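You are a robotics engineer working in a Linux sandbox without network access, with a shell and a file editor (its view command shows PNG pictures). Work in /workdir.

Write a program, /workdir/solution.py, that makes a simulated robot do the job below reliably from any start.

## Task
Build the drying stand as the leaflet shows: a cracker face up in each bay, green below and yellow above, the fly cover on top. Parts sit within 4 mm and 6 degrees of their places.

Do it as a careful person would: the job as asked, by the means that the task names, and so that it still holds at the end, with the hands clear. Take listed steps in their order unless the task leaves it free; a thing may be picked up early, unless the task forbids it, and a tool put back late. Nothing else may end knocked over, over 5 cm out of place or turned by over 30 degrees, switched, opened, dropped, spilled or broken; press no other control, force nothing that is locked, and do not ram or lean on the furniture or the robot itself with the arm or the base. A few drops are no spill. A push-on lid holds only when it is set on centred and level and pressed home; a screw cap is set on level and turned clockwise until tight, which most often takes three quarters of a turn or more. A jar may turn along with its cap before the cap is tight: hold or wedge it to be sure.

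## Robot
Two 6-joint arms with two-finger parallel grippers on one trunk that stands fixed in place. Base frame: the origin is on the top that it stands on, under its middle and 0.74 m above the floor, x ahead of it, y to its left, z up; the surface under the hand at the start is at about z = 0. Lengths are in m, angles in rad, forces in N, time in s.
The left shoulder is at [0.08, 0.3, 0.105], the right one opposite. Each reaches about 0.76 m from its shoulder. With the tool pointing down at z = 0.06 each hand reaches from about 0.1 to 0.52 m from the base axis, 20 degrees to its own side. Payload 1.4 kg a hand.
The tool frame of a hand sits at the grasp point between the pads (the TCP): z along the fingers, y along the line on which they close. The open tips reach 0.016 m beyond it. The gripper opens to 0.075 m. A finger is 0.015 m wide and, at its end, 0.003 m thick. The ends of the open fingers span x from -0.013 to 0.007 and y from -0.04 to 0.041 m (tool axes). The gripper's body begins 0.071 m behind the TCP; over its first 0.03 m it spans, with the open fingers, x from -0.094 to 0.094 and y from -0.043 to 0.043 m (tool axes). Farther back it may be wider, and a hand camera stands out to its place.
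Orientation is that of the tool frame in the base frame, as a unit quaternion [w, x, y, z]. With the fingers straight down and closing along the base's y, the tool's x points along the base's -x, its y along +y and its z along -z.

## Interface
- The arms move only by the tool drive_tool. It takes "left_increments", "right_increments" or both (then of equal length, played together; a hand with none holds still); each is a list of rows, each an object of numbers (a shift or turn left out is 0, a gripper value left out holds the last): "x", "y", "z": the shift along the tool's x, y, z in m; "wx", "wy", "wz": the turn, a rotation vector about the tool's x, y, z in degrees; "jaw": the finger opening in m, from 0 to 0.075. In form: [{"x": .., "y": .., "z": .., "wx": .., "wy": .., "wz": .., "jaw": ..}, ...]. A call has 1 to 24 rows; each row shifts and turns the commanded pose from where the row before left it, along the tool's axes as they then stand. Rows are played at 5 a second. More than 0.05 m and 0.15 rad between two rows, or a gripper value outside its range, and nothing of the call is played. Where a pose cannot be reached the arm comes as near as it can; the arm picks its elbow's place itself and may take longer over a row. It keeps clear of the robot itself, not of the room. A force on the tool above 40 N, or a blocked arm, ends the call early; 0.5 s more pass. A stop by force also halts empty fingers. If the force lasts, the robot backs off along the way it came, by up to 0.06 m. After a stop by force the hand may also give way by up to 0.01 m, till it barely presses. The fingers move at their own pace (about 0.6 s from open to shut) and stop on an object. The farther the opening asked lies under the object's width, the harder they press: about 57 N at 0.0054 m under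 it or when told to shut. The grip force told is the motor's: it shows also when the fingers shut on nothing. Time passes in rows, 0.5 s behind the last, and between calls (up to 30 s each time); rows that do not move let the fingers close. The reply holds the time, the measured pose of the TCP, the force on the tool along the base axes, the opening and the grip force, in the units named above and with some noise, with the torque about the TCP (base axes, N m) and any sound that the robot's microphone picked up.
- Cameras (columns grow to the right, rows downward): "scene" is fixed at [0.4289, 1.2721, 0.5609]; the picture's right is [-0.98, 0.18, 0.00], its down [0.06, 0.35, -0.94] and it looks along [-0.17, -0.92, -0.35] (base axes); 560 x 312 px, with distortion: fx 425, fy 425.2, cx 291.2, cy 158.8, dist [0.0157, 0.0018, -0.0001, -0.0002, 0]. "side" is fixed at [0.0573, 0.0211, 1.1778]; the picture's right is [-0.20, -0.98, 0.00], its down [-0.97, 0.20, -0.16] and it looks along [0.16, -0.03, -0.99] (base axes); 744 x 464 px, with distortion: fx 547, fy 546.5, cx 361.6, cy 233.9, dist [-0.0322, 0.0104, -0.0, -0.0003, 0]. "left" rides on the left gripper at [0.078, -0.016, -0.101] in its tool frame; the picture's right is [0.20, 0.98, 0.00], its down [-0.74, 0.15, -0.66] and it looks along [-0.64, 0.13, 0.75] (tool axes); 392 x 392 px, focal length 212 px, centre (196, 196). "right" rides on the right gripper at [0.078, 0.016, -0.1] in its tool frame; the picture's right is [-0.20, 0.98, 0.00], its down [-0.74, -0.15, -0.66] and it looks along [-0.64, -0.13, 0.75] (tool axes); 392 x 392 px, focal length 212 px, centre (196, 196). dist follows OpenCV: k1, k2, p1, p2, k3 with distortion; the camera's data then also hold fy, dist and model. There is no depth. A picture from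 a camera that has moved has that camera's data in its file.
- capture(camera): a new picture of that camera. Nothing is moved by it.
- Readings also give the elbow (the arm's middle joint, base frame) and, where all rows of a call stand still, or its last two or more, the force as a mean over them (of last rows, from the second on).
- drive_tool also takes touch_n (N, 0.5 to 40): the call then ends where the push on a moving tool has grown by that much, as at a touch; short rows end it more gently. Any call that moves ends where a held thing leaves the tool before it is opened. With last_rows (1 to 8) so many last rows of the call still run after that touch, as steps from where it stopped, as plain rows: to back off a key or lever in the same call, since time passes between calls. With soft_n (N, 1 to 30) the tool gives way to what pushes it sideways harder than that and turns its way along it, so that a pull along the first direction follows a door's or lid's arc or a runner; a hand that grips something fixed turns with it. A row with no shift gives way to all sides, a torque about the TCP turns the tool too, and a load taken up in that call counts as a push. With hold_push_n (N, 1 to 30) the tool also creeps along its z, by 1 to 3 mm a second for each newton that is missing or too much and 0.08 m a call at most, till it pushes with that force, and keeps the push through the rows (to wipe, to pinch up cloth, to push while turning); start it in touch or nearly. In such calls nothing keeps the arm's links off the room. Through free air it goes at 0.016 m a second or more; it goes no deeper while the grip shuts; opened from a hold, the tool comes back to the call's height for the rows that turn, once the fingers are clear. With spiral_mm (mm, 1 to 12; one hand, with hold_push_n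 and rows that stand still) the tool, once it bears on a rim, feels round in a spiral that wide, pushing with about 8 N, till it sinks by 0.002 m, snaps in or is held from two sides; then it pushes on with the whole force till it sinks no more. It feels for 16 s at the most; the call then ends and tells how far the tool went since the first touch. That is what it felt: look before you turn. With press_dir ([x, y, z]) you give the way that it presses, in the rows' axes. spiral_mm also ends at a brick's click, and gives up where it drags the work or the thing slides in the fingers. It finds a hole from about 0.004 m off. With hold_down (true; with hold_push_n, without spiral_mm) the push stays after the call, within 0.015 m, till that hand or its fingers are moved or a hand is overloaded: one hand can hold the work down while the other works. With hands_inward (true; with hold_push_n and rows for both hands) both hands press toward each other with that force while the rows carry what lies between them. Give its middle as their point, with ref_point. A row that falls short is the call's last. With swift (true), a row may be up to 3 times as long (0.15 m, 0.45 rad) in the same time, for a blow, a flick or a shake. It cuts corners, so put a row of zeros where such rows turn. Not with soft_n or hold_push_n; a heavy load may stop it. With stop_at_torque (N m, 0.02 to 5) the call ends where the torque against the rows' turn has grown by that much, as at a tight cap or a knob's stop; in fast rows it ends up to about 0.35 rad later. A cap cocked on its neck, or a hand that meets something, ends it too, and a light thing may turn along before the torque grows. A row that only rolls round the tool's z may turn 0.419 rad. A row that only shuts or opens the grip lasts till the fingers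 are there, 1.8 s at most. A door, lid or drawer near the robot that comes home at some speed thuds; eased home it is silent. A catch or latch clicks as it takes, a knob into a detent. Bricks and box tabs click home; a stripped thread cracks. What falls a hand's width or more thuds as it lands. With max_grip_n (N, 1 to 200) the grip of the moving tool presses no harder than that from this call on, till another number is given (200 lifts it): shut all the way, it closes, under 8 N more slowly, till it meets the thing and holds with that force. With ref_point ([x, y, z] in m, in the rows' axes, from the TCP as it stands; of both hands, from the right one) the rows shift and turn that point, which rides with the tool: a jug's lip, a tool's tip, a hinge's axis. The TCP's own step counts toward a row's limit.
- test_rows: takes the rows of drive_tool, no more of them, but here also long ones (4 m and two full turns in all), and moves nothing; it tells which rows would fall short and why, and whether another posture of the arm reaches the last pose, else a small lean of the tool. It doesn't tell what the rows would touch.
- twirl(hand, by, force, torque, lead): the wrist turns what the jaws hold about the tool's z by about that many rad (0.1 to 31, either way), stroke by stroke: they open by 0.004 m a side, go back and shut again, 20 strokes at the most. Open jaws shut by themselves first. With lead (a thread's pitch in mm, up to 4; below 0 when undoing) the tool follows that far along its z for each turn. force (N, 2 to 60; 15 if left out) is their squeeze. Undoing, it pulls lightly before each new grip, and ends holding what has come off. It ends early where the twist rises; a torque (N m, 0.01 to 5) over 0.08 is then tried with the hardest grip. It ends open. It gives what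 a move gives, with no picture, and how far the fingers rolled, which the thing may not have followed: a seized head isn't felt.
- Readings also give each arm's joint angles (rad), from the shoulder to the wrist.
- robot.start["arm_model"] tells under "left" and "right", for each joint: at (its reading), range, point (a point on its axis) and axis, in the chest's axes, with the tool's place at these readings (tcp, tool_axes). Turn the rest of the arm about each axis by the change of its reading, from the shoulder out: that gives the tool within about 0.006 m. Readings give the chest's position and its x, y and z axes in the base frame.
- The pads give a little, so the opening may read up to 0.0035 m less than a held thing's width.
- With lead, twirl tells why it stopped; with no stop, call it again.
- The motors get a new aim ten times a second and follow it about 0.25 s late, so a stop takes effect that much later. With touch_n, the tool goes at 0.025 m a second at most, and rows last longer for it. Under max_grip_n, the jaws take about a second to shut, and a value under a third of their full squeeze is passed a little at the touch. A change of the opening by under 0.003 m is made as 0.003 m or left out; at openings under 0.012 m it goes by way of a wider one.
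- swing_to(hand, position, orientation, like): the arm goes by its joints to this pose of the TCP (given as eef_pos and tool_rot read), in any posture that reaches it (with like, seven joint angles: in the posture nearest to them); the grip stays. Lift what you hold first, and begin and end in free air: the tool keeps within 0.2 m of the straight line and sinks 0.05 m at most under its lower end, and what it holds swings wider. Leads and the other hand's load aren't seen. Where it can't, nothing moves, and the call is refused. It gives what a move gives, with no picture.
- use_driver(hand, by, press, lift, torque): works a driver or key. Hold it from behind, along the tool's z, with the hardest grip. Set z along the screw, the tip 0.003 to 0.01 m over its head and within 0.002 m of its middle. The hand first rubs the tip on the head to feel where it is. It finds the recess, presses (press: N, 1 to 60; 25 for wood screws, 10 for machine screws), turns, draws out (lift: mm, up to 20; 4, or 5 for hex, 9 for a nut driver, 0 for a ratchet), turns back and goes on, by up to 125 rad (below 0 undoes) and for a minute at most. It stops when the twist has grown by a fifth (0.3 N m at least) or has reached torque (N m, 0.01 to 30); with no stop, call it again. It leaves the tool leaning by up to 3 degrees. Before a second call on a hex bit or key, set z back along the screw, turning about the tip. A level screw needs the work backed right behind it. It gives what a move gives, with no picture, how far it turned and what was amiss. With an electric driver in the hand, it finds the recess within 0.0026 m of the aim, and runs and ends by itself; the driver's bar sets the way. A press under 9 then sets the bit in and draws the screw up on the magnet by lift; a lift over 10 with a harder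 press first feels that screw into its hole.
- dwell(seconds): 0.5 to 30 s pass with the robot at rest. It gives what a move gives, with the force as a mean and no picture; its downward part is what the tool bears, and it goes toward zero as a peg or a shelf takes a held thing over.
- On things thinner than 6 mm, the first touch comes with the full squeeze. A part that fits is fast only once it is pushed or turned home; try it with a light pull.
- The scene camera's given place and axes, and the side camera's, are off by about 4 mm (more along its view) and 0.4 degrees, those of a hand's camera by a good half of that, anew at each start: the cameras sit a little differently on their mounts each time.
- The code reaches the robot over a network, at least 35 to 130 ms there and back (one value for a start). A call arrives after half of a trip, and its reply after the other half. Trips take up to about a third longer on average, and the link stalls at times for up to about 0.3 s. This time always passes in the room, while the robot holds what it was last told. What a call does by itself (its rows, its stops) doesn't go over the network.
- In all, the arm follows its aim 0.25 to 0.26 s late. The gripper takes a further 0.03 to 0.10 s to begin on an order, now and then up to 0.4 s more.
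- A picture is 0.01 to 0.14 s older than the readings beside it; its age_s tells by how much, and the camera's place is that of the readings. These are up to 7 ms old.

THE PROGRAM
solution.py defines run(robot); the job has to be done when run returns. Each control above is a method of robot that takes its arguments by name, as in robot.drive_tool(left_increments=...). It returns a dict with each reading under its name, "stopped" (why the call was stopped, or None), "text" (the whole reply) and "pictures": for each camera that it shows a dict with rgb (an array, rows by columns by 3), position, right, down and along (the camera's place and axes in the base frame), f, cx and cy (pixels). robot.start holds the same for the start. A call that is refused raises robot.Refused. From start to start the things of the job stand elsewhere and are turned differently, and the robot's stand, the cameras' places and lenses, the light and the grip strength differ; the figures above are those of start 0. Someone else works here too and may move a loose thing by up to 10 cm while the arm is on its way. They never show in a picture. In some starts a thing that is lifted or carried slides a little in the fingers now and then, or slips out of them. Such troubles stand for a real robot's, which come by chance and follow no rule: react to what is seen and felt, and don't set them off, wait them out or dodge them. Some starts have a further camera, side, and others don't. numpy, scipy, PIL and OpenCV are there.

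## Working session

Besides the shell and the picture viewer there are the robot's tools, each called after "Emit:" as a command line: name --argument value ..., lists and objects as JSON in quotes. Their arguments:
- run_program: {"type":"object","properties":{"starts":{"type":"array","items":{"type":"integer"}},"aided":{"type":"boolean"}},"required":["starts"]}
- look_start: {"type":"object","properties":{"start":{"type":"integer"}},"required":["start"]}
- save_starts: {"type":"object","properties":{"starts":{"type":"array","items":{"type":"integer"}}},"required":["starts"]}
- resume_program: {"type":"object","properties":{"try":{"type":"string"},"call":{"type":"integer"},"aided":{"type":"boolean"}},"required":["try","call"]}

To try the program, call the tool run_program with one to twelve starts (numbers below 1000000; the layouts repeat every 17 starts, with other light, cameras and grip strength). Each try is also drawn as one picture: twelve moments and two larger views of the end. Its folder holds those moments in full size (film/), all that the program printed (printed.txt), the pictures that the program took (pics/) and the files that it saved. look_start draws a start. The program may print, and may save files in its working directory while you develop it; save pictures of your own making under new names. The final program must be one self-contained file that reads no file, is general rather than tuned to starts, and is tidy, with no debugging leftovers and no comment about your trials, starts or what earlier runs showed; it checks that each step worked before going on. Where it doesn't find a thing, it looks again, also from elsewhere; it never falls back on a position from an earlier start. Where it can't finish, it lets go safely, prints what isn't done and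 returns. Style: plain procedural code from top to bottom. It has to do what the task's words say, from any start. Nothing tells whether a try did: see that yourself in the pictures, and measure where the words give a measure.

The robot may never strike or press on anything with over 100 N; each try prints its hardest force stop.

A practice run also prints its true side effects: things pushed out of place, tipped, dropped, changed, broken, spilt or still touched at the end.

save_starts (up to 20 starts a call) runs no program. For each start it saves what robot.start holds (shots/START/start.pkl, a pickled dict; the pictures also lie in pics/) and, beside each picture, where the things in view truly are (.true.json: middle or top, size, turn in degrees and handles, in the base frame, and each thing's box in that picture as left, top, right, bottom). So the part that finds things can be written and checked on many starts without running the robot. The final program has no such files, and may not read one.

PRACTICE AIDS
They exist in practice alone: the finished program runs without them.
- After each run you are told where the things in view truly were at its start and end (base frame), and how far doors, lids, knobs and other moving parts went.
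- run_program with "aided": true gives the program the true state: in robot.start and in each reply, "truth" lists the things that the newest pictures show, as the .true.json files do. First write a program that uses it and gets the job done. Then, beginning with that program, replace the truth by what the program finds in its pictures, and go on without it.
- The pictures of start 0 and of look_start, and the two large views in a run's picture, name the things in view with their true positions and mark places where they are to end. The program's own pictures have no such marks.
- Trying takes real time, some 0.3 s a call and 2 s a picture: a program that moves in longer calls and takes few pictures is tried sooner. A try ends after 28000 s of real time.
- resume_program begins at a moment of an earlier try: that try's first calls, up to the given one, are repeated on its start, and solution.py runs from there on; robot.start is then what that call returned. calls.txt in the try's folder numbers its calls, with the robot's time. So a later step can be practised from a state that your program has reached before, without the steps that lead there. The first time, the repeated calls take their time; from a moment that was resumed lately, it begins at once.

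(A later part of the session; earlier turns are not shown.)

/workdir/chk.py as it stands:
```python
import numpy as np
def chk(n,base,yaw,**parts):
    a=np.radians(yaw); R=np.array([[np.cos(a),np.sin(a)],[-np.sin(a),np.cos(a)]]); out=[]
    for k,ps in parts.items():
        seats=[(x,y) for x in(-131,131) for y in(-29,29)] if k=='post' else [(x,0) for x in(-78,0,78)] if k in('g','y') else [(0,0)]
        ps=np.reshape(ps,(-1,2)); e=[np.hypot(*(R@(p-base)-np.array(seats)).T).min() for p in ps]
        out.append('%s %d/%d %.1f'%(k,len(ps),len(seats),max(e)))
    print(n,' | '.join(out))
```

Emit:
run_program --starts '[85,86,87,88,89,90,91,92,93,94,95,96]' --aided false

```text
start 85: the program ran to its end; ended at 990 s after 710 calls; force stops 0; side effects: none; picture: runs/019_start85/film.png
truly, at the start (base frame, m): drying stand base middle [0.327, 0.075, 0.014], turned -88.0 degrees; bamboo post middle [0.229, 0.156, 0.069], turned -91.0 degrees; bamboo post middle [0.228, 0.101, 0.069], turned -91.0 degrees; bamboo post middle [0.227, 0.046, 0.069], turned -91.0 degrees; bamboo post middle [0.226, -0.009, 0.069], turned -91.0 degrees; purple net frame middle [0.363, -0.169, 0.008], turned -3.0 degrees; small green cracker middle [0.242, 0.401, 0.012], turned -59.0 degrees; small green cracker middle [0.148, 0.231, 0.006], turned 118.0 degrees; small green cracker middle [0.502, 0.386, 0.013], turned 159.0 degrees; red net frame middle [0.383, -0.375, 0.008], turned 146.0 degrees; small yellow cracker middle [0.27, 0.32, 0.014], turned 174.0 degrees; small yellow cracker middle [0.108, 0.08, 0.006], turned 12.0 degrees; small yellow cracker middle [0.483, 0.237, 0.012], turned 117.0 degrees; white fly cover middle [0.465, 0.049, 0.026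], turned 90.0 degrees; cracker board middle [0.37, 0.343, 0.004], turned -96.0 degrees; pink cracker sleeve middle [0.411, 0.493, 0.063], turned -90.0 degrees
truly, at the end (base frame, m): drying stand base middle [0.327, 0.075, 0.014], turned -88.0 degrees; bamboo post middle [0.351, 0.207, 0.072], turned -58.0 degrees; bamboo post middle [0.293, 0.204, 0.072], turned -73.0 degrees; bamboo post middle [0.303, -0.057, 0.072], turned 178.0 degrees; bamboo post middle [0.361, -0.056, 0.072], turned -118.0 degrees; purple net frame middle [0.327, 0.074, 0.064], turned 92.0 degrees; small green cracker middle [0.327, 0.075, 0.066], turned 172.0 degrees; small green cracker middle [0.324, 0.15, 0.066], turned 23.0 degrees; small green cracker middle [0.331, -0.003, 0.066], turned 62.0 degrees; red net frame middle [0.328, 0.075, 0.12], turned -88.0 degrees; small yellow cracker middle [0.325, 0.153, 0.122], turned -169.0 degrees; small yellow cracker middle [0.329, 0.074, 0.122], turned -9.0 degrees; small yellow cracker middle [0.33, -0.003, 0.122], turned 151.0 degrees; white fly cover middle [0.328, 0.073, 0.154], turned 92.0 degrees; cracker board middle [0.37, 0.343, 0.004], turned -96.0 degrees; pink cracker sleeve middle [0.411, 0.493, 0.063], turned -90.0 degrees
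The drying stand is built.

start 86: the program ran to its end; ended at 1152 s after 777 calls; force stops 0; side effects: none; picture: runs/019_start86/film.png
truly, at the start (base frame, m): drying stand base middle [0.331, -0.044, 0.014], turned -91.0 degrees; bamboo post middle [0.193, 0.031, 0.069], turned -85.0 degrees; bamboo post middle [0.198, -0.024, 0.069], turned -85.0 degrees; bamboo post middle [0.203, -0.078, 0.069], turned -85.0 degrees; bamboo post middle [0.209, -0.133, 0.069], turned -85.0 degrees; purple net frame middle [0.375, -0.266, 0.008], turned 1.0 degrees; small green cracker middle [0.239, 0.282, 0.014], turned 105.0 degrees; small green cracker middle [0.119, 0.108, 0.006], turned 103.0 degrees; small green cracker middle [0.577, 0.282, 0.006], turned 35.0 degrees; red net frame middle [0.428, -0.48, 0.008], turned -136.0 degrees; small yellow cracker middle [0.348, 0.276, 0.014], turned -36.0 degrees; small yellow cracker middle [0.365, 0.184, 0.014], turned 14.0 degrees; small yellow cracker middle [0.457, 0.13, 0.011], turned -158.0 degrees; white fly cover middle [0.478, -0.04, 0.026], turned -90.0 degrees; pink cracker sleeve middle [0.411, 0.393, 0.063], turned -90.0 degrees; cracker board middle [0.362, 0.227, 0.004], turned -86.0 degrees
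truly, at the end (base frame, m): drying stand base middle [0.331, -0.044, 0.014], turned -91.0 degrees; bamboo post middle [0.364, 0.086, 0.072], turned -46.0 degrees; bamboo post middle [0.305, 0.088, 0.072], turned -1.0 degrees; bamboo post middle [0.3, -0.174, 0.072], turned -106.0 degrees; bamboo post middle [0.357, -0.176, 0.072], turned -107.0 degrees; purple net frame middle [0.331, -0.044, 0.064], turned 89.0 degrees; small green cracker middle [0.333, 0.033, 0.066], turned 44.0 degrees; small green cracker middle [0.329, -0.122, 0.066], turned 58.0 degrees; small green cracker middle [0.331, -0.044, 0.066], turned -37.0 degrees; red net frame middle [0.332, -0.043, 0.12], turned -91.0 degrees; small yellow cracker middle [0.332, -0.043, 0.122], turned -104.0 degrees; small yellow cracker middle [0.334, 0.034, 0.122], turned -3.0 degrees; small yellow cracker middle [0.33, -0.121, 0.122], turned -118.0 degrees; white fly cover middle [0.332, -0.043, 0.154], turned -92.0 degrees; pink cracker sleeve middle [0.411, 0.393, 0.063], turned -90.0 degrees; blue tin top middle [0.283, 0.434, 0.026], turned -90.0 degrees
The drying stand is built.

start 87: the program ran to its end; ended at 1053 s after 703 calls; force stops 0; side effects: none; picture: runs/019_start87/film.png
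truly, at the start (base frame, m): drying stand base middle [0.286, -0.19, 0.014], turned -90.0 degrees; bamboo post middle [0.142, -0.094, 0.069], turned -92.0 degrees; bamboo post middle [0.14, -0.149, 0.069], turned -92.0 degrees; bamboo post middle [0.138, -0.204, 0.069], turned -92.0 degrees; bamboo post middle [0.137, -0.259, 0.069], turned -92.0 degrees; purple net frame middle [0.139, -0.462, 0.008], turned 16.0 degrees; small green cracker middle [0.241, 0.165, 0.012], turned 4.0 degrees; small green cracker middle [0.219, 0.049, 0.014], turned -4.0 degrees; small green cracker middle [0.502, 0.084, 0.006], turned 91.0 degrees; red net frame middle [0.34, -0.644, 0.008], turned 2.0 degrees; small yellow cracker middle [0.114, 0.01, 0.006], turned -155.0 degrees; small yellow cracker middle [0.077, 0.126, 0.006], turned -178.0 degrees; small yellow cracker middle [0.402, -0.023, 0.013], turned 114.0 degrees; white fly cover middle [0.431, -0.195, 0.026], turned -90.0 degrees; green cracker sleeve middle [0.361, 0.325, 0.063], turned -90.0 degrees; green cracker sleeve middle [0.443, 0.325, 0.063], turned -90.0 degrees
truly, at the end (base frame, m): drying stand base middle [0.286, -0.19, 0.014], turned -90.0 degrees; bamboo post middle [0.315, -0.321, 0.072], turned -150.0 degrees; bamboo post middle [0.315, -0.059, 0.072], turned -60.0 degrees; bamboo post middle [0.257, -0.321, 0.072], turned 165.0 degrees; bamboo post middle [0.257, -0.059, 0.072], turned -90.0 degrees; purple net frame middle [0.286, -0.19, 0.064], turned 90.0 degrees; small green cracker middle [0.286, -0.112, 0.066], turned -37.0 degrees; small green cracker middle [0.287, -0.268, 0.066], turned 4.0 degrees; small green cracker middle [0.287, -0.19, 0.066], turned 91.0 degrees; red net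 frame middle [0.286, -0.191, 0.12], turned 90.0 degrees; small yellow cracker middle [0.286, -0.19, 0.122], turned 152.0 degrees; small yellow cracker middle [0.286, -0.269, 0.122], turned 129.0 degrees; small yellow cracker middle [0.286, -0.112, 0.122], turned 146.0 degrees; white fly cover middle [0.287, -0.191, 0.154], turned -90.0 degrees; green cracker sleeve middle [0.361, 0.325, 0.063], turned -90.0 degrees; pink cracker sleeve middle [0.361, 0.243, 0.063], turned -90.0 degrees
The drying stand is built.

start 88: the program ran to its end; ended at 1029 s after 708 calls; force stops 0; side effects: none; picture: runs/019_start88/film.png
truly, at the start (base frame, m): drying stand base middle [0.333, -0.149, 0.014], turned -94.0 degrees; bamboo post middle [0.192, -0.081, 0.069], turned -82.0 degrees; bamboo post middle [0.2, -0.135, 0.069], turned -82.0 degrees; bamboo post middle [0.208, -0.19, 0.069], turned -82.0 degrees; bamboo post middle [0.215, -0.244, 0.069], turned -82.0 degrees; purple net frame middle [0.346, -0.369, 0.008], turned 1.0 degrees; small green cracker middle [0.082, 0.158, 0.006], turned -120.0 degrees; small green cracker middle [0.364, 0.2, 0.014], turned 163.0 degrees; small green cracker middle [0.518, 0.207, 0.012], turned -73.0 degrees; red net frame middle [0.396, -0.541, 0.008], turned 165.0 degrees; small yellow cracker middle [0.277, 0.057, 0.014], turned -104.0 degrees; small yellow cracker middle [0.11, -0.014, 0.006], turned -84.0 degrees; small yellow cracker middle [0.487, 0.053, 0.014], turned -107.0 degrees; white fly cover middle [0.478, -0.14, 0.026], turned -90.0 degrees; pink cracker sleeve middle [0.411, 0.293, 0.063], turned -90.0 degrees; green cracker sleeve middle [0.411, 0.375, 0.063], turned -90.0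 degrees
truly, at the end (base frame, m): drying stand base middle [0.333, -0.149, 0.014], turned -94.0 degrees; bamboo post middle [0.371, -0.021, 0.072], turned -50.0 degrees; bamboo post middle [0.314, -0.016, 0.072], turned -5.0 degrees; bamboo post middle [0.293, -0.277, 0.072], turned -124.0 degrees; bamboo post middle [0.352, -0.282, 0.072], turned -94.0 degrees; purple net frame middle [0.332, -0.149, 0.064], turned 85.0 degrees; small green cracker middle [0.327, -0.228, 0.066], turned -140.0 degrees; small green cracker middle [0.334, -0.151, 0.066], turned 53.0 degrees; small green cracker middle [0.339, -0.071, 0.066], turned -127.0 degrees; red net frame middle [0.333, -0.149, 0.12], turned -94.0 degrees; small yellow cracker middle [0.34, -0.072, 0.122], turned -86.0 degrees; small yellow cracker middle [0.326, -0.228, 0.122], turned 151.0 degrees; small yellow cracker middle [0.333, -0.149, 0.122], turned -111.0 degrees; white fly cover middle [0.333, -0.149, 0.154], turned -95.0 degrees; pink cracker sleeve middle [0.411, 0.293, 0.063], turned -90.0 degrees; blue tin top middle [0.283, 0.334, 0.026], turned -90.0 degrees
The drying stand is built.

start 89: the program ran to its end; ended at 1275 s after 898 calls; force stops 0; side effects: none; picture: runs/019_start89/film.png
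truly, at the start (base frame, m): drying stand base middle [0.345, -0.049, 0.014], turned -89.0 degrees; bamboo post middle [0.234, 0.018, 0.069], turned -105.0 degrees; bamboo post middle [0.22, -0.035, 0.069], turned -105.0 degrees; bamboo post middle [0.206, -0.088, 0.069], turned -105.0 degrees; bamboo post middle [0.191, -0.142, 0.069], turned -105.0 degrees; purple net frame middle [0.289, -0.282, 0.008], turned -9.0 degrees; small green cracker middle [0.247, 0.29, 0.013], turned -82.0 degrees; small green cracker middle [0.355, 0.258, 0.014], turned -14.0 degrees; small green cracker middle [0.445, 0.309, 0.014], turned -130.0 degrees; red net frame middle [0.478, -0.479, 0.008], turned 29.0 degrees; small yellow cracker middle [0.107, 0.104, 0.006], turned -173.0 degrees; small yellow cracker middle [0.363, 0.172, 0.014], turned 16.0 degrees; small yellow cracker middle [0.461, 0.154, 0.014], turned -102.0 degrees; white fly cover middle [0.478, -0.04, 0.026], turned -90.0 degrees; pink cracker sleeve middle [0.411, 0.393, 0.063], turned -90.0 degrees; cracker board middle [0.359, 0.215, 0.004], turned -84.0 degrees
truly, at the end (base frame, m): drying stand base middle [0.345, -0.049, 0.014], turned -89.0 degrees; bamboo post middle [0.371, 0.082, 0.072], turned -89.0 degrees; bamboo post middle [0.319, -0.181, 0.072], turned -118.0 degrees; bamboo post middle [0.313, 0.081, 0.072], turned -74.0 degrees; bamboo post middle [0.377, -0.18, 0.072], turned -134.0 degrees; purple net frame middle [0.345, -0.05, 0.064], turned 91.0 degrees; small green cracker middle [0.347, -0.051, 0.066], turned -71.0 degrees; small green cracker middle [0.343, 0.027, 0.066], turned -170.0 degrees; small green cracker middle [0.348, -0.128, 0.066], turned 66.0 degrees; red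 net frame middle [0.345, -0.048, 0.12], turned 91.0 degrees; small yellow cracker middle [0.348, -0.127, 0.122], turned 128.0 degrees; small yellow cracker middle [0.344, 0.028, 0.122], turned -15.0 degrees; small yellow cracker middle [0.346, -0.05, 0.122], turned -96.0 degrees; white fly cover middle [0.346, -0.049, 0.154], turned -89.0 degrees; pink cracker sleeve middle [0.411, 0.393, 0.063], turned -90.0 degrees; blue tin top middle [0.283, 0.434, 0.026], turned -90.0 degrees
The drying stand is built.

start 90: the program ran to its end; ended at 1022 s after 725 calls; force stops 0; side effects: none; picture: runs/019_start90/film.png
truly, at the start (base frame, m): drying stand base middle [0.34, -0.156, 0.014], turned -91.0 degrees; bamboo post middle [0.243, -0.061, 0.069], turned -92.0 degrees; bamboo post middle [0.242, -0.116, 0.069], turned -92.0 degrees; bamboo post middle [0.24, -0.171, 0.069], turned -92.0 degrees; bamboo post middle [0.238, -0.226, 0.069], turned -92.0 degrees; purple net frame middle [0.308, -0.399, 0.008], turned 11.0 degrees; small green cracker middle [0.118, -0.093, 0.006], turned 43.0 degrees; small green cracker middle [0.371, 0.181, 0.014], turned -23.0 degrees; small green cracker middle [0.48, 0.217, 0.014], turned 115.0 degrees; red net frame middle [0.395, -0.553, 0.008], turned 2.0 degrees; small yellow cracker middle [0.121, 0.064, 0.006], turned 68.0 degrees; small yellow cracker middle [0.332, 0.091, 0.014], turned -129.0 degrees; small yellow cracker middle [0.466, 0.035, 0.011], turned -150.0 degrees; white fly cover middle [0.482, -0.161, 0.026], turned -88.0 degrees; pink cracker sleeve middle [0.411, 0.293, 0.063], turned -90.0 degrees; green cracker sleeve middle [0.411, 0.375, 0.063], turned -90.0 degrees
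truly, at the end (base frame, m): drying stand base middle [0.34, -0.156, 0.014], turned -91.0 degrees; bamboo post middle [0.372, -0.026, 0.072], turned -61.0 degrees; bamboo post middle [0.314, -0.025, 0.072], turned -76.0 degrees; bamboo post middle [0.308, -0.287, 0.072], turned -122.0 degrees; bamboo post middle [0.366, -0.288, 0.072], turned -122.0 degrees; purple net frame middle [0.339, -0.156, 0.064], turned -91.0 degrees; small green cracker middle [0.339, -0.233, 0.066], turned 110.0 degrees; small green cracker middle [0.339, -0.155, 0.066], turned -125.0 degrees; small green cracker middle [0.342, -0.079, 0.066], turned 64.0 degrees; red net frame middle [0.34, -0.155, 0.12], turned 89.0 degrees; small yellow cracker middle [0.338, -0.233, 0.122], turned 30.0 degrees; small yellow cracker middle [0.342, -0.078, 0.122], turned -100.0 degrees; small yellow cracker middle [0.341, -0.156, 0.122], turned 167.0 degrees; white fly cover middle [0.341, -0.155, 0.154], turned -91.0 degrees; pink cracker sleeve middle [0.411, 0.293, 0.063], turned -90.0 degrees; blue tin top middle [0.283, 0.334, 0.026], turned -90.0 degrees
The drying stand is built.

start 91: the program ran to its end; ended at 1041 s after 757 calls; force stops 0; side effects: none; picture: runs/019_start91/film.png
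truly, at the start (base frame, m): drying stand base middle [0.334, -0.139, 0.014], turned -90.0 degrees; bamboo post middle [0.221, -0.113, 0.069], turned -110.0 degrees; bamboo post middle [0.202, -0.165, 0.069], turned -110.0 degrees; bamboo post middle [0.184, -0.217, 0.069], turned -110.0 degrees; bamboo post middle [0.165, -0.269, 0.069], turned -110.0 degrees; purple net frame middle [0.36, -0.395, 0.008], turned 0.0 degrees; small green cracker middle [0.299, 0.197, 0.013], turned -21.0 degrees; small green cracker middle [0.054, 0.119, 0.006], turned -19.0 degrees; small green cracker middle [0.453, 0.205, 0.013], turned -137.0 degrees; red net frame middle [0.476, -0.572, 0.008], turned -162.0 degrees; small yellow cracker middle [0.165, 0.002, 0.006], turned 23.0 degrees; small yellow cracker middle [0.362, 0.071, 0.014], turned 13.0 degrees; small yellow cracker middle [0.447, 0.076, 0.014], turned 83.0 degrees; white fly cover middle [0.469, -0.172, 0.026], turned 85.0 degrees; pink cracker sleeve middle [0.411, 0.293, 0.063], turned -90.0 degrees; green cracker sleeve middle [0.411, 0.375, 0.063], turned -90.0 degrees
truly, at the end (base frame, m): drying stand base middle [0.334, -0.139, 0.014], turned -90.0 degrees; bamboo post middle [0.363, -0.271, 0.072], turned -135.0 degrees; bamboo post middle [0.362, -0.008, 0.072], turned -120.0 degrees; bamboo post middle [0.305, -0.271, 0.072], turned -180.0 degrees; bamboo post middle [0.304, -0.009, 0.072], turned -89.0 degrees; purple net frame middle [0.334, -0.14, 0.064], turned 90.0 degrees; small green cracker middle [0.333, -0.14, 0.066], turned -130.0 degrees; small green cracker middle [0.334, -0.216, 0.066], turned 72.0 degrees; small green cracker middle [0.333, -0.062, 0.066], turned 169.0 degrees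; red net frame middle [0.334, -0.139, 0.12], turned -90.0 degrees; small yellow cracker middle [0.335, -0.217, 0.122], turned -22.0 degrees; small yellow cracker middle [0.334, -0.062, 0.122], turned 58.0 degrees; small yellow cracker middle [0.336, -0.139, 0.122], turned 46.0 degrees; white fly cover middle [0.334, -0.139, 0.154], turned 90.0 degrees; pink cracker sleeve middle [0.411, 0.293, 0.063], turned -90.0 degrees; blue tin top middle [0.283, 0.334, 0.026], turned -90.0 degrees
The drying stand is built.

start 92: the program ran to its end; ended at 1097 s after 792 calls; force stops 0; side effects: none; picture: runs/019_start92/film.png
truly, at the start (base frame, m): drying stand base middle [0.325, 0.048, 0.014], turned -92.0 degrees; bamboo post middle [0.228, 0.143, 0.069], turned -90.0 degrees; bamboo post middle [0.228, 0.088, 0.069], turned -90.0 degrees; bamboo post middle [0.228, 0.033, 0.069], turned -90.0 degrees; bamboo post middle [0.228, -0.022, 0.069], turned -90.0 degrees; purple net frame middle [0.338, -0.176, 0.008], turned -5.0 degrees; small green cracker middle [0.548, 0.359, 0.006], turned -169.0 degrees; small green cracker middle [0.149, 0.208, 0.006], turned -151.0 degrees; small green cracker middle [0.453, 0.339, 0.014], turned 33.0 degrees; red net frame middle [0.342, -0.378, 0.008], turned -32.0 degrees; small yellow cracker middle [0.144, 0.084, 0.006], turned -35.0 degrees; small yellow cracker middle [0.371, 0.325, 0.014], turned -7.0 degrees; small yellow cracker middle [0.49, 0.239, 0.011], turned 87.0 degrees; white fly cover middle [0.481, 0.038, 0.026], turned -92.0 degrees; cracker board middle [0.368, 0.328, 0.004], turned -86.0 degrees; pink cracker sleeve middle [0.411, 0.493, 0.063], turned -90.0 degrees
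truly, at the end (base frame, m): drying stand base middle [0.325, 0.048, 0.014], turned -92.0 degrees; bamboo post middle [0.359, 0.178, 0.072], turned -62.0 degrees; bamboo post middle [0.291, -0.083, 0.072], turned -122.0 degrees; bamboo post middle [0.301, 0.18, 0.072], turned -17.0 degrees; bamboo post middle [0.349, -0.085, 0.072], turned -107.0 degrees; purple net frame middle [0.325, 0.048, 0.064], turned 88.0 degrees; small green cracker middle [0.324, -0.031, 0.066], turned 48.0 degrees; small green cracker middle [0.325, 0.048, 0.066], turned 160.0 degrees; small green cracker middle [0.328, 0.125, 0.066], turned -126.0 degrees; red net frame middle [0.325, 0.048, 0.12], turned 88.0 degrees; small yellow cracker middle [0.325, 0.047, 0.122], turned 53.0 degrees; small yellow cracker middle [0.328, 0.126, 0.122], turned -84.0 degrees; small yellow cracker middle [0.322, -0.031, 0.122], turned 110.0 degrees; white fly cover middle [0.326, 0.047, 0.154], turned -92.0 degrees; cracker board middle [0.368, 0.328, 0.004], turned -86.0 degrees; pink cracker sleeve middle [0.411, 0.493, 0.063], turned -90.0 degrees
The drying stand is built.

start 93: the program ran to its end; ended at 989 s after 725 calls; force stops 0; side effects: none; picture: runs/019_start93/film.png
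truly, at the start (base frame, m): drying stand base middle [0.337, 0.052, 0.014], turned -87.0 degrees; bamboo post middle [0.184, 0.094, 0.069], turned -80.0 degrees; bamboo post middle [0.193, 0.04, 0.069], turned -80.0 degrees; bamboo post middle [0.203, -0.014, 0.069], turned -80.0 degrees; bamboo post middle [0.212, -0.068, 0.069], turned -80.0 degrees; purple net frame middle [0.376, -0.168, 0.008], turned 0.0 degrees; small green cracker middle [0.234, 0.352, 0.011], turned 159.0 degrees; small green cracker middle [0.341, 0.393, 0.014], turned 30.0 degrees; small green cracker middle [0.612, 0.399, 0.006], turned 102.0 degrees; red net frame middle [0.313, -0.314, 0.008], turned 9.0 degrees; small yellow cracker middle [0.365, 0.286, 0.014], turned -160.0 degrees; small yellow cracker middle [0.078, 0.156, 0.006], turned 155.0 degrees; small yellow cracker middle [0.48, 0.258, 0.012], turned 171.0 degrees; white fly cover middle [0.476, 0.042, 0.026], turned -88.0 degrees; cracker board middle [0.371, 0.343, 0.004], turned -85.0 degrees; pink cracker sleeve middle [0.411, 0.493, 0.063], turned -90.0 degrees
truly, at the end (base frame, m): drying stand base middle [0.337, 0.052, 0.014], turned -87.0 degrees; bamboo post middle [0.359, 0.184, 0.072], turned -42.0 degrees; bamboo post middle [0.315, -0.08, 0.072], turned -162.0 degrees; bamboo post middle [0.301, 0.181, 0.072], turned -42.0 degrees; bamboo post middle [0.373, -0.077, 0.072], turned -102.0 degrees; purple net frame middle [0.337, 0.051, 0.064], turned 93.0 degrees; small green cracker middle [0.338, 0.05, 0.066], turned 8.0 degrees; small green cracker middle [0.334, 0.129, 0.066], turned -35.0 degrees; small green cracker middle [0.343, -0.027, 0.066], turned 0.0 degrees; red net frame middle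 [0.336, 0.053, 0.12], turned 93.0 degrees; small yellow cracker middle [0.332, 0.13, 0.122], turned 165.0 degrees; small yellow cracker middle [0.337, 0.054, 0.122], turned 98.0 degrees; small yellow cracker middle [0.341, -0.025, 0.122], turned -162.0 degrees; white fly cover middle [0.337, 0.053, 0.154], turned -87.0 degrees; cracker board middle [0.371, 0.343, 0.004], turned -85.0 degrees; pink cracker sleeve middle [0.411, 0.493, 0.063], turned -90.0 degrees
The drying stand is built.

start 94: the program ran to its end; ended at 1018 s after 698 calls; force stops 0; side effects: none; picture: runs/019_start94/film.png
truly, at the start (base frame, m): drying stand base middle [0.338, -0.055, 0.014], turned -95.0 degrees; bamboo post middle [0.175, 0.098, 0.069], turned -79.0 degrees; bamboo post middle [0.185, 0.044, 0.069], turned -79.0 degrees; bamboo post middle [0.196, -0.01, 0.069], turned -79.0 degrees; bamboo post middle [0.206, -0.064, 0.069], turned -79.0 degrees; purple net frame middle [0.351, -0.304, 0.008], turned 5.0 degrees; small green cracker middle [0.294, 0.262, 0.014], turned -94.0 degrees; small green cracker middle [0.404, 0.236, 0.014], turned 168.0 degrees; small green cracker middle [0.512, 0.24, 0.012], turned -35.0 degrees; red net frame middle [0.253, -0.482, 0.008], turned -22.0 degrees; small yellow cracker middle [0.155, 0.191, 0.006], turned -124.0 degrees; small yellow cracker middle [0.346, 0.152, 0.014], turned -140.0 degrees; small yellow cracker middle [0.487, 0.134, 0.014], turned 93.0 degrees; white fly cover middle [0.478, -0.04, 0.026], turned -90.0 degrees; pink cracker sleeve middle [0.411, 0.393, 0.063], turned -90.0 degrees; cracker board middle [0.375, 0.212, 0.004], turned -94.0 degrees
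truly, at the end (base frame, m): drying stand base middle [0.338, -0.055, 0.014], turned -95.0 degrees; bamboo post middle [0.298, -0.183, 0.072], turned -155.0 degrees; bamboo post middle [0.321, 0.078, 0.072], turned -65.0 degrees; bamboo post middle [0.356, -0.188, 0.072], turned -125.0 degrees; bamboo post middle [0.378, 0.073, 0.072], turned -50.0 degrees; purple net frame middle [0.338, -0.055, 0.064], turned 85.0 degrees; small green cracker middle [0.346, 0.021, 0.066], turned -106.0 degrees; small green cracker middle [0.339, -0.056, 0.066], turned 73.0 degrees; small green cracker middle [0.332, -0.132, 0.066], turned -126.0 degrees; red net frame middle [0.338, -0.056, 0.12], turned 85.0 degrees; small yellow cracker middle [0.337, -0.055, 0.122], turned 149.0 degrees; small yellow cracker middle [0.345, 0.022, 0.122], turned -108.0 degrees; small yellow cracker middle [0.33, -0.133, 0.122], turned 88.0 degrees; white fly cover middle [0.338, -0.055, 0.154], turned -94.0 degrees; pink cracker sleeve middle [0.411, 0.393, 0.063], turned -90.0 degrees; blue tin top middle [0.283, 0.434, 0.026], turned -90.0 degrees
The drying stand is built.

start 95: the program ran to its end; ended at 1042 s after 687 calls; force stops 0; side effects: none; picture: runs/019_start95/film.png
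truly, at the start (base frame, m): drying stand base middle [0.347, 0.169, 0.014], turned -92.0 degrees; bamboo post middle [0.233, 0.223, 0.069], turned -90.0 degrees; bamboo post middle [0.233, 0.168, 0.069], turned -90.0 degrees; bamboo post middle [0.233, 0.113, 0.069], turned -90.0 degrees; bamboo post middle [0.233, 0.058, 0.069], turned -90.0 degrees; purple net frame middle [0.354, -0.083, 0.008], turned 2.0 degrees; small green cracker middle [0.142, 0.411, 0.006], turned -17.0 degrees; small green cracker middle [0.289, 0.485, 0.014], turned -76.0 degrees; small green cracker middle [0.573, 0.419, 0.006], turned -55.0 degrees; red net frame middle [0.342, -0.27, 0.008], turned -29.0 degrees; small yellow cracker middle [0.157, 0.26, 0.006], turned -11.0 degrees; small yellow cracker middle [0.148, 0.093, 0.006], turned -126.0 degrees; small yellow cracker middle [0.483, 0.353, 0.013], turned -154.0 degrees; white fly cover middle [0.473, 0.156, 0.026], turned -89.0 degrees; cracker board middle [0.356, 0.422, 0.004], turned -90.0 degrees; post holder middle [0.233, 0.141, 0.01], turned -90.0 degrees
truly, at the end (base frame, m): drying stand base middle [0.347, 0.169, 0.014], turned -92.0 degrees; bamboo post middle [0.381, 0.299, 0.072], turned -62.0 degrees; bamboo post middle [0.322, 0.302, 0.072], turned -47.0 degrees; bamboo post middle [0.313, 0.039, 0.072], turned -92.0 degrees; bamboo post middle [0.371, 0.037, 0.072], turned -92.0 degrees; purple net frame middle [0.346, 0.169, 0.064], turned -92.0 degrees; small green cracker middle [0.348, 0.17, 0.066], turned 33.0 degrees; small green cracker middle [0.349, 0.246, 0.066], turned -137.0 degrees; small green cracker middle [0.343, 0.091, 0.066], turned -117.0 degrees; red net frame middle [0.347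, 0.17, 0.12], turned 88.0 degrees; small yellow cracker middle [0.35, 0.246, 0.122], turned -126.0 degrees; small yellow cracker middle [0.347, 0.168, 0.122], turned -157.0 degrees; small yellow cracker middle [0.344, 0.092, 0.122], turned 180.0 degrees; white fly cover middle [0.349, 0.17, 0.154], turned -92.0 degrees; cracker board middle [0.356, 0.422, 0.004], turned -90.0 degrees; post holder middle [0.233, 0.141, 0.01], turned -90.0 degrees
The drying stand is built.

start 96: the program ran to its end; ended at 1086 s after 780 calls; force stops 0; side effects: none; picture: runs/019_start96/film.png
truly, at the start (base frame, m): drying stand base middle [0.35, 0.04, 0.014], turned -90.0 degrees; bamboo post middle [0.184, 0.122, 0.069], turned -88.0 degrees; bamboo post middle [0.186, 0.067, 0.069], turned -88.0 degrees; bamboo post middle [0.188, 0.013, 0.069], turned -88.0 degrees; bamboo post middle [0.19, -0.042, 0.069], turned -88.0 degrees; purple net frame middle [0.362, -0.193, 0.008], turned 11.0 degrees; small green cracker middle [0.17, 0.365, 0.01], turned 167.0 degrees; small green cracker middle [0.277, 0.414, 0.014], turned -95.0 degrees; small green cracker middle [0.521, 0.326, 0.006], turned 107.0 degrees; red net frame middle [0.403, -0.382, 0.008], turned 158.0 degrees; small yellow cracker middle [0.188, 0.276, 0.011], turned 44.0 degrees; small yellow cracker middle [0.404, 0.421, 0.014], turned 95.0 degrees; small yellow cracker middle [0.425, 0.277, 0.014], turned -155.0 degrees; white fly cover middle [0.48, 0.053, 0.026], turned -92.0 degrees; cracker board middle [0.322, 0.339, 0.004], turned -79.0 degrees; pink cracker sleeve middle [0.411, 0.493, 0.063], turned -90.0 degrees
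truly, at the end (base frame, m): drying stand base middle [0.35, 0.04, 0.014], turned -90.0 degrees; bamboo post middle [0.379, 0.171, 0.072], turned -60.0 degrees; bamboo post middle [0.321, 0.172, 0.072], turned -60.0 degrees; bamboo post middle [0.321, -0.09, 0.072], turned 180.0 degrees; bamboo post middle [0.379, -0.091, 0.072], turned -135.0 degrees; purple net frame middle [0.35, 0.04, 0.064], turned 90.0 degrees; small green cracker middle [0.352, 0.118, 0.066], turned 111.0 degrees; small green cracker middle [0.35, 0.04, 0.066], turned 129.0 degrees; small green cracker middle [0.351, -0.037, 0.066], turned -20.0 degrees; red net frame middle [0.35, 0.04, 0.12], turned -91.0 degrees; small yellow cracker middle [0.352, 0.119, 0.122], turned 107.0 degrees; small yellow cracker middle [0.351, 0.041, 0.122], turned -18.0 degrees; small yellow cracker middle [0.351, -0.038, 0.122], turned -140.0 degrees; white fly cover middle [0.351, 0.04, 0.154], turned -90.0 degrees; cracker board middle [0.322, 0.339, 0.004], turned -79.0 degrees; pink cracker sleeve middle [0.411, 0.493, 0.063], turned -90.0 degrees
The drying stand is built.
```

```bash
cd /workdir && python3 - <<'E'
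from chk import chk
chk(85,(327,75),-88,post=[351,207,293,204,303,-57,361,-56],p=[327,74],g=[327,75,324,150,331,-3],r=[328,75],y=[325,153,329,74,330,-3],c=[328,73])
chk(86,(331,-44),-91,post=[364,86,305,88,300,-174,357,-176],p=[331,-44],g=[333,33,329,-122,331,-44],r=[332,-43],y=[332,-43,334,34,330,-121],c=[332,-43])
chk(87,(286,-190),-90,post=[315,-321,315,-59,257,-321,257,-59],p=[286,-190],g=[286,-112,287,-268,287,-190],r=[286,-191],y=[286,-190,286,-269,286,-112],c=[287,-191])
chk(88,(333,-149),-94,post=[371,-21,314,-16,293,-277,352,-282],p=[332,-149],g=[327,-228,334,-151,339,-71],r=[333,-149],y=[340,-72,326,-228,333,-149],c=[333,-149])
chk(89,(345,-49),-89,post=[371,82,319,-181,313,81,377,-180],p=[345,-50],g=[347,-51,343,27,348,-128],r=[345,-48],y=[348,-127,344,28,346,-50],c=[346,-49])
chk(90,(340,-156),-91,post=[372,-26,314,-25,308,-287,366,-288],p=[339,-156],g=[339,-233,339,-155,342,-79],r=[340,-155],y=[338,-233,342,-78,341,-156],c=[341,-155])
chk(91,(334,-139),-90,post=[363,-271,362,-8,305,-271,304,-9],p=[334,-140],g=[333,-140,334,-216,333,-62],r=[334,-139],y=[335,-217,334,-62,336,-139],c=[334,-139])
chk(92,(325,48),-92,post=[359,178,291,-83,301,180,349,-85],p=[325,48],g=[324,-31,325,48,328,125],r=[325,48],y=[325,47,328,126,322,-31],c=[326,47])
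chk(93,(337,52),-87,post=[359,184,315,-80,301,181,373,-77],p=[337,51],g=[338,50,334,129,343,-27],r=[336,53],y=[332,130,337,54,341,-25],c=[337,53])
chk(94,(338,-55),-95,post=[298,-183,321,78,356,-188,378,73],p=[338,-55],g=[346,21,339,-56,332,-132],r=[338,-56],y=[337,-55,345,22,330,-133],c=[338,-55])
chk(95,(347,169),-92,post=[381,299,322,302,313,39,371,37],p=[346,169],g=[348,170,349,246,343,91],r=[347,170],y=[350,246,347,168,344,92],c=[349,170])
chk(96,(350,40),-90,post=[379,171,321,172,321,-90,379,-91],p=[350,40],g=[352,118,350,40,351,-37],r=[350,40],y=[352,119,351,41,351,-38],c=[351,40])
E
cat runs/019_*/printed.txt | sort | uniq -c; cmp solution.py runs/019_start96/solution.py && echo same; ls runs/019_start89/pics/*.png | wc -l
```

```text
85 post 4/4 1.2 | p 1/1 1.0 | g 3/3 3.0 | r 1/1 1.0 | y 3/3 2.2 | c 1/1 2.2
86 post 4/4 1.8 | p 1/1 0.0 | g 3/3 1.2 | r 1/1 1.4 | y 3/3 1.6 | c 1/1 1.4
87 post 4/4 0.0 | p 1/1 0.0 | g 3/3 1.0 | r 1/1 1.0 | y 3/3 1.0 | c 1/1 1.4
88 post 4/4 2.0 | p 1/1 1.0 | g 3/3 2.2 | r 1/1 0.0 | y 3/3 2.0 | c 1/1 0.0
89 post 4/4 0.9 | p 1/1 1.0 | g 3/3 2.8 | r 1/1 1.0 | y 3/3 1.6 | c 1/1 1.0
90 post 4/4 0.9 | p 1/1 1.0 | g 3/3 1.4 | r 1/1 1.0 | y 3/3 1.2 | c 1/1 1.4
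91 post 4/4 1.4 | p 1/1 1.0 | g 3/3 1.4 | r 1/1 0.0 | y 3/3 2.0 | c 1/1 0.0
92 post 4/4 1.2 | p 1/1 0.0 | g 3/3 2.0 | r 1/1 0.0 | y 3/3 1.1 | c 1/1 1.4
93 post 4/4 0.4 | p 1/1 1.0 | g 3/3 2.2 | r 1/1 1.4 | y 3/3 2.0 | c 1/1 1.0
94 post 4/4 0.5 | p 1/1 0.0 | g 3/3 2.1 | r 1/1 1.0 | y 3/3 1.2 | c 1/1 0.0
95 post 4/4 1.2 | p 1/1 1.0 | g 3/3 1.4 | r 1/1 1.0 | y 3/3 1.0 | c 1/1 2.2
96 post 4/4 1.0 | p 1/1 0.0 | g 3/3 2.0 | r 1/1 0.0 | y 3/3 2.2 | c 1/1 1.0
     12 The drying stand is built.
same
332
```

View /workdir/runs/019_start89/film.png

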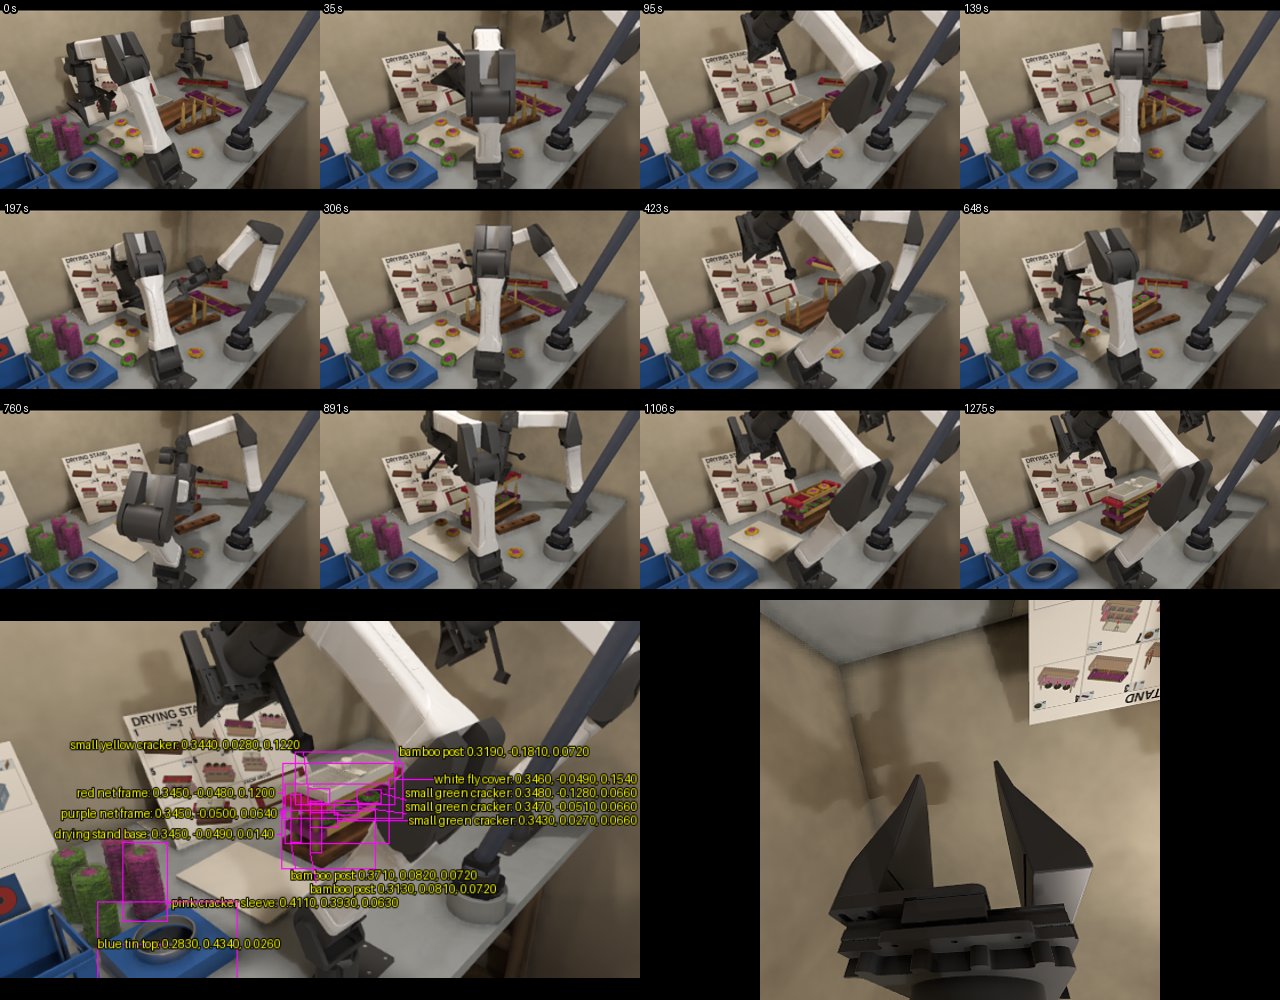

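Emit:
run_program --starts '[97,98,99,100,101]' --aided false

```text
start 97: the program ran to its end; ended at 1082 s after 734 calls; force stops 0; side effects: none; picture: runs/020_start97/film.png
truly, at the start (base frame, m): drying stand base middle [0.343, -0.047, 0.014], turned -86.0 degrees; bamboo post middle [0.224, 0.072, 0.069], turned -87.0 degrees; bamboo post middle [0.227, 0.017, 0.069], turned -87.0 degrees; bamboo post middle [0.229, -0.038, 0.069], turned -87.0 degrees; bamboo post middle [0.232, -0.093, 0.069], turned -87.0 degrees; purple net frame middle [0.37, -0.269, 0.008], turned -3.0 degrees; small green cracker middle [0.305, 0.286, 0.014], turned -170.0 degrees; small green cracker middle [0.548, 0.261, 0.006], turned -91.0 degrees; small green cracker middle [0.405, 0.277, 0.014], turned 114.0 degrees; red net frame middle [0.347, -0.489, 0.008], turned -58.0 degrees; small yellow cracker middle [0.125, -0.142, 0.006], turned 19.0 degrees; small yellow cracker middle [0.288, 0.184, 0.014], turned -4.0 degrees; small yellow cracker middle [0.16, 0.238, 0.006], turned -120.0 degrees; white fly cover middle [0.478, -0.04, 0.026], turned -90.0 degrees; pink cracker sleeve middle [0.411, 0.393, 0.063], turned -90.0 degrees; cracker board middle [0.362, 0.227, 0.004], turned -90.0 degrees
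truly, at the end (base frame, m): drying stand base middle [0.343, -0.047, 0.014], turned -86.0 degrees; bamboo post middle [0.306, 0.081, 0.072], turned -86.0 degrees; bamboo post middle [0.323, -0.18, 0.072], turned -176.0 degrees; bamboo post middle [0.363, 0.085, 0.072], turned -56.0 degrees; bamboo post middle [0.381, -0.176, 0.072], turned -116.0 degrees; purple net frame middle [0.344, -0.048, 0.064], turned 94.0 degrees; small green cracker middle [0.338, 0.03, 0.066], turned 142.0 degrees; small green cracker middle [0.348, -0.125, 0.066], turned 128.0 degrees; small green cracker middle [0.345, -0.047, 0.066], turned -7.0 degrees; red net frame middle [0.343, -0.046, 0.12], turned 94.0 degrees; small yellow cracker middle [0.35, -0.123, 0.122], turned 53.0 degrees; small yellow cracker middle [0.343, -0.045, 0.122], turned -56.0 degrees; small yellow cracker middle [0.338, 0.031, 0.122], turned -176.0 degrees; white fly cover middle [0.344, -0.047, 0.154], turned -86.0 degrees; pink cracker sleeve middle [0.411, 0.393, 0.063], turned -90.0 degrees; blue tin top middle [0.283, 0.434, 0.026], turned -90.0 degrees
The drying stand is built.

start 98: the program ran to its end; ended at 1098 s after 758 calls; force stops 0; side effects: none; picture: runs/020_start98/film.png
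truly, at the start (base frame, m): drying stand base middle [0.276, 0.126, 0.014], turned -89.0 degrees; bamboo post middle [0.164, 0.16, 0.069], turned -86.0 degrees; bamboo post middle [0.169, 0.105, 0.069], turned -86.0 degrees; bamboo post middle [0.173, 0.05, 0.069], turned -86.0 degrees; bamboo post middle [0.177, -0.004, 0.069], turned -86.0 degrees; purple net frame middle [0.296, -0.102, 0.008], turned -3.0 degrees; small green cracker middle [0.139, 0.415, 0.006], turned -31.0 degrees; small green cracker middle [0.32, 0.432, 0.014], turned -22.0 degrees; small green cracker middle [0.227, 0.433, 0.014], turned -14.0 degrees; red net frame middle [0.277, -0.298, 0.008], turned -162.0 degrees; small yellow cracker middle [0.447, 0.406, 0.013], turned 5.0 degrees; small yellow cracker middle [0.031, 0.142, 0.006], turned -17.0 degrees; small yellow cracker middle [0.41, 0.292, 0.012], turned -108.0 degrees; white fly cover middle [0.416, 0.092, 0.026], turned -92.0 degrees; cracker board middle [0.319, 0.389, 0.004], turned -92.0 degrees; pink cracker sleeve middle [0.361, 0.543, 0.063], turned -90.0 degrees
truly, at the end (base frame, m): drying stand base middle [0.276, 0.126, 0.014], turned -89.0 degrees; bamboo post middle [0.303, 0.257, 0.072], turned -44.0 degrees; bamboo post middle [0.245, 0.257, 0.072], turned -29.0 degrees; bamboo post middle [0.248, -0.005, 0.072], turned -89.0 degrees; bamboo post middle [0.306, -0.005, 0.072], turned -74.0 degrees; purple net frame middle [0.276, 0.126, 0.064], turned -89.0 degrees; small green cracker middle [0.279, 0.049, 0.066], turned 15.0 degrees; small green cracker middle [0.276, 0.203, 0.066], turned -81.0 degrees; small green cracker middle [0.275, 0.125, 0.066], turned -148.0 degrees; red net frame middle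 [0.276, 0.126, 0.12], turned -90.0 degrees; small yellow cracker middle [0.277, 0.125, 0.122], turned -68.0 degrees; small yellow cracker middle [0.277, 0.204, 0.122], turned 97.0 degrees; small yellow cracker middle [0.277, 0.048, 0.122], turned -69.0 degrees; white fly cover middle [0.276, 0.126, 0.154], turned -89.0 degrees; cracker board middle [0.319, 0.389, 0.004], turned -92.0 degrees; pink cracker sleeve middle [0.361, 0.543, 0.063], turned -90.0 degrees
The drying stand is built.

start 99: the program ran to its end; ended at 1094 s after 793 calls; force stops 0; side effects: none; picture: runs/020_start99/film.png
truly, at the start (base frame, m): drying stand base middle [0.356, -0.024, 0.014], turned -90.0 degrees; bamboo post middle [0.245, 0.031, 0.069], turned -96.0 degrees; bamboo post middle [0.239, -0.023, 0.069], turned -96.0 degrees; bamboo post middle [0.233, -0.078, 0.069], turned -96.0 degrees; bamboo post middle [0.227, -0.133, 0.069], turned -96.0 degrees; purple net frame middle [0.32, -0.299, 0.008], turned 6.0 degrees; small green cracker middle [0.227, 0.28, 0.013], turned -134.0 degrees; small green cracker middle [0.163, 0.122, 0.006], turned -25.0 degrees; small green cracker middle [0.558, 0.296, 0.006], turned -35.0 degrees; red net frame middle [0.362, -0.493, 0.008], turned 163.0 degrees; small yellow cracker middle [0.152, -0.047, 0.006], turned 125.0 degrees; small yellow cracker middle [0.356, 0.179, 0.014], turned 10.0 degrees; small yellow cracker middle [0.403, 0.266, 0.014], turned 48.0 degrees; white fly cover middle [0.478, -0.04, 0.026], turned -90.0 degrees; pink cracker sleeve middle [0.411, 0.393, 0.063], turned -90.0 degrees; cracker board middle [0.356, 0.222, 0.004], turned -90.0 degrees
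truly, at the end (base frame, m): drying stand base middle [0.356, -0.024, 0.014], turned -90.0 degrees; bamboo post middle [0.385, 0.107, 0.072], turned -75.0 degrees; bamboo post middle [0.385, -0.155, 0.072], turned -135.0 degrees; bamboo post middle [0.327, 0.107, 0.072], turned 1.0 degrees; bamboo post middle [0.327, -0.155, 0.072], turned -105.0 degrees; purple net frame middle [0.356, -0.024, 0.064], turned 90.0 degrees; small green cracker middle [0.356, 0.053, 0.066], turned 78.0 degrees; small green cracker middle [0.356, -0.103, 0.066], turned -63.0 degrees; small green cracker middle [0.356, -0.023, 0.066], turned -102.0 degrees; red net frame middle [0.356, -0.024, 0.12], turned -90.0 degrees; small yellow cracker middle [0.358, -0.102, 0.122], turned 19.0 degrees; small yellow cracker middle [0.357, 0.054, 0.122], turned 47.0 degrees; small yellow cracker middle [0.357, -0.024, 0.122], turned -27.0 degrees; white fly cover middle [0.358, -0.025, 0.154], turned -90.0 degrees; pink cracker sleeve middle [0.411, 0.393, 0.063], turned -90.0 degrees; blue tin top middle [0.283, 0.434, 0.026], turned -90.0 degrees
The drying stand is built.

start 100: the program ran to its end; ended at 1075 s after 754 calls; force stops 0; side effects: none; picture: runs/020_start100/film.png
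truly, at the start (base frame, m): drying stand base middle [0.332, -0.152, 0.014], turned -90.0 degrees; bamboo post middle [0.229, -0.111, 0.069], turned -113.0 degrees; bamboo post middle [0.208, -0.161, 0.069], turned -113.0 degrees; bamboo post middle [0.187, -0.212, 0.069], turned -113.0 degrees; bamboo post middle [0.165, -0.263, 0.069], turned -112.0 degrees; purple net frame middle [0.322, -0.368, 0.008], turned -179.0 degrees; small green cracker middle [0.351, 0.159, 0.014], turned -96.0 degrees; small green cracker middle [0.064, 0.127, 0.006], turned -118.0 degrees; small green cracker middle [0.451, 0.216, 0.012], turned -93.0 degrees; red net frame middle [0.439, -0.588, 0.008], turned 45.0 degrees; small yellow cracker middle [0.271, 0.079, 0.014], turned -60.0 degrees; small yellow cracker middle [0.538, 0.125, 0.006], turned 62.0 degrees; small yellow cracker middle [0.082, -0.096, 0.006], turned 104.0 degrees; white fly cover middle [0.465, -0.134, 0.026], turned -94.0 degrees; pink cracker sleeve middle [0.411, 0.293, 0.063], turned -90.0 degrees; green cracker sleeve middle [0.411, 0.375, 0.063], turned -90.0 degrees
truly, at the end (base frame, m): drying stand base middle [0.332, -0.152, 0.014], turned -90.0 degrees; bamboo post middle [0.36, -0.021, 0.072], turned -90.0 degrees; bamboo post middle [0.361, -0.283, 0.072], turned -105.0 degrees; bamboo post middle [0.302, -0.021, 0.072], turned 0.0 degrees; bamboo post middle [0.303, -0.283, 0.072], turned -105.0 degrees; purple net frame middle [0.332, -0.152, 0.064], turned -90.0 degrees; small green cracker middle [0.333, -0.152, 0.066], turned -60.0 degrees; small green cracker middle [0.333, -0.231, 0.066], turned 62.0 degrees; small green cracker middle [0.331, -0.072, 0.066], turned -154.0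 degrees; red net frame middle [0.332, -0.151, 0.12], turned 90.0 degrees; small yellow cracker middle [0.332, -0.073, 0.122], turned -60.0 degrees; small yellow cracker middle [0.332, -0.152, 0.122], turned 47.0 degrees; small yellow cracker middle [0.333, -0.228, 0.122], turned 14.0 degrees; white fly cover middle [0.333, -0.151, 0.154], turned -90.0 degrees; pink cracker sleeve middle [0.411, 0.293, 0.063], turned -90.0 degrees; green cracker sleeve middle [0.411, 0.375, 0.063], turned -90.0 degrees
The right arm did not get where it was sent: it fell short
The drying stand is built.

start 101: the program ran to its end; ended at 1053 s after 745 calls; force stops 0; side effects: none; picture: runs/020_start101/film.png
truly, at the start (base frame, m): drying stand base middle [0.352, 0.054, 0.014], turned -92.0 degrees; bamboo post middle [0.25, 0.171, 0.069], turned -92.0 degrees; bamboo post middle [0.248, 0.116, 0.069], turned -92.0 degrees; bamboo post middle [0.247, 0.061, 0.069], turned -92.0 degrees; bamboo post middle [0.245, 0.006, 0.069], turned -92.0 degrees; purple net frame middle [0.372, -0.169, 0.008], turned -4.0 degrees; small green cracker middle [0.199, 0.376, 0.014], turned 143.0 degrees; small green cracker middle [0.317, 0.389, 0.014], turned -25.0 degrees; small green cracker middle [0.537, 0.393, 0.006], turned -8.0 degrees; red net frame middle [0.29, -0.328, 0.008], turned -15.0 degrees; small yellow cracker middle [0.116, 0.064, 0.006], turned -98.0 degrees; small yellow cracker middle [0.28, 0.305, 0.014], turned -13.0 degrees; small yellow cracker middle [0.394, 0.296, 0.014], turned 75.0 degrees; white fly cover middle [0.479, 0.029, 0.026], turned -89.0 degrees; cracker board middle [0.314, 0.346, 0.004], turned -95.0 degrees;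 pink cracker sleeve middle [0.411, 0.493, 0.063], turned -90.0 degrees
truly, at the end (base frame, m): drying stand base middle [0.352, 0.054, 0.014], turned -92.0 degrees; bamboo post middle [0.385, 0.184, 0.072], turned -62.0 degrees; bamboo post middle [0.327, 0.186, 0.072], turned -17.0 degrees; bamboo post middle [0.376, -0.078, 0.072], turned -122.0 degrees; purple net frame middle [0.353, 0.055, 0.064], turned 88.0 degrees; small green cracker middle [0.354, 0.055, 0.066], turned 120.0 degrees; small green cracker middle [0.355, 0.132, 0.066], turned -117.0 degrees; small green cracker middle [0.351, -0.024, 0.066], turned -123.0 degrees; red net frame middle [0.352, 0.054, 0.12], turned 88.0 degrees; small yellow cracker middle [0.35, -0.024, 0.122], turned 170.0 degrees; small yellow cracker middle [0.357, 0.132, 0.122], turned -60.0 degrees; small yellow cracker middle [0.352, 0.055, 0.122], turned 28.0 degrees; white fly cover middle [0.353, 0.054, 0.154], turned -92.0 degrees; cracker board middle [0.314, 0.346, 0.004], turned -95.0 degrees; pink cracker sleeve middle [0.411, 0.493, 0.063], turned -90.0 degrees; post holder middle [0.247, 0.089, 0.01], turned -92.0 degrees
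The drying stand is built.
```

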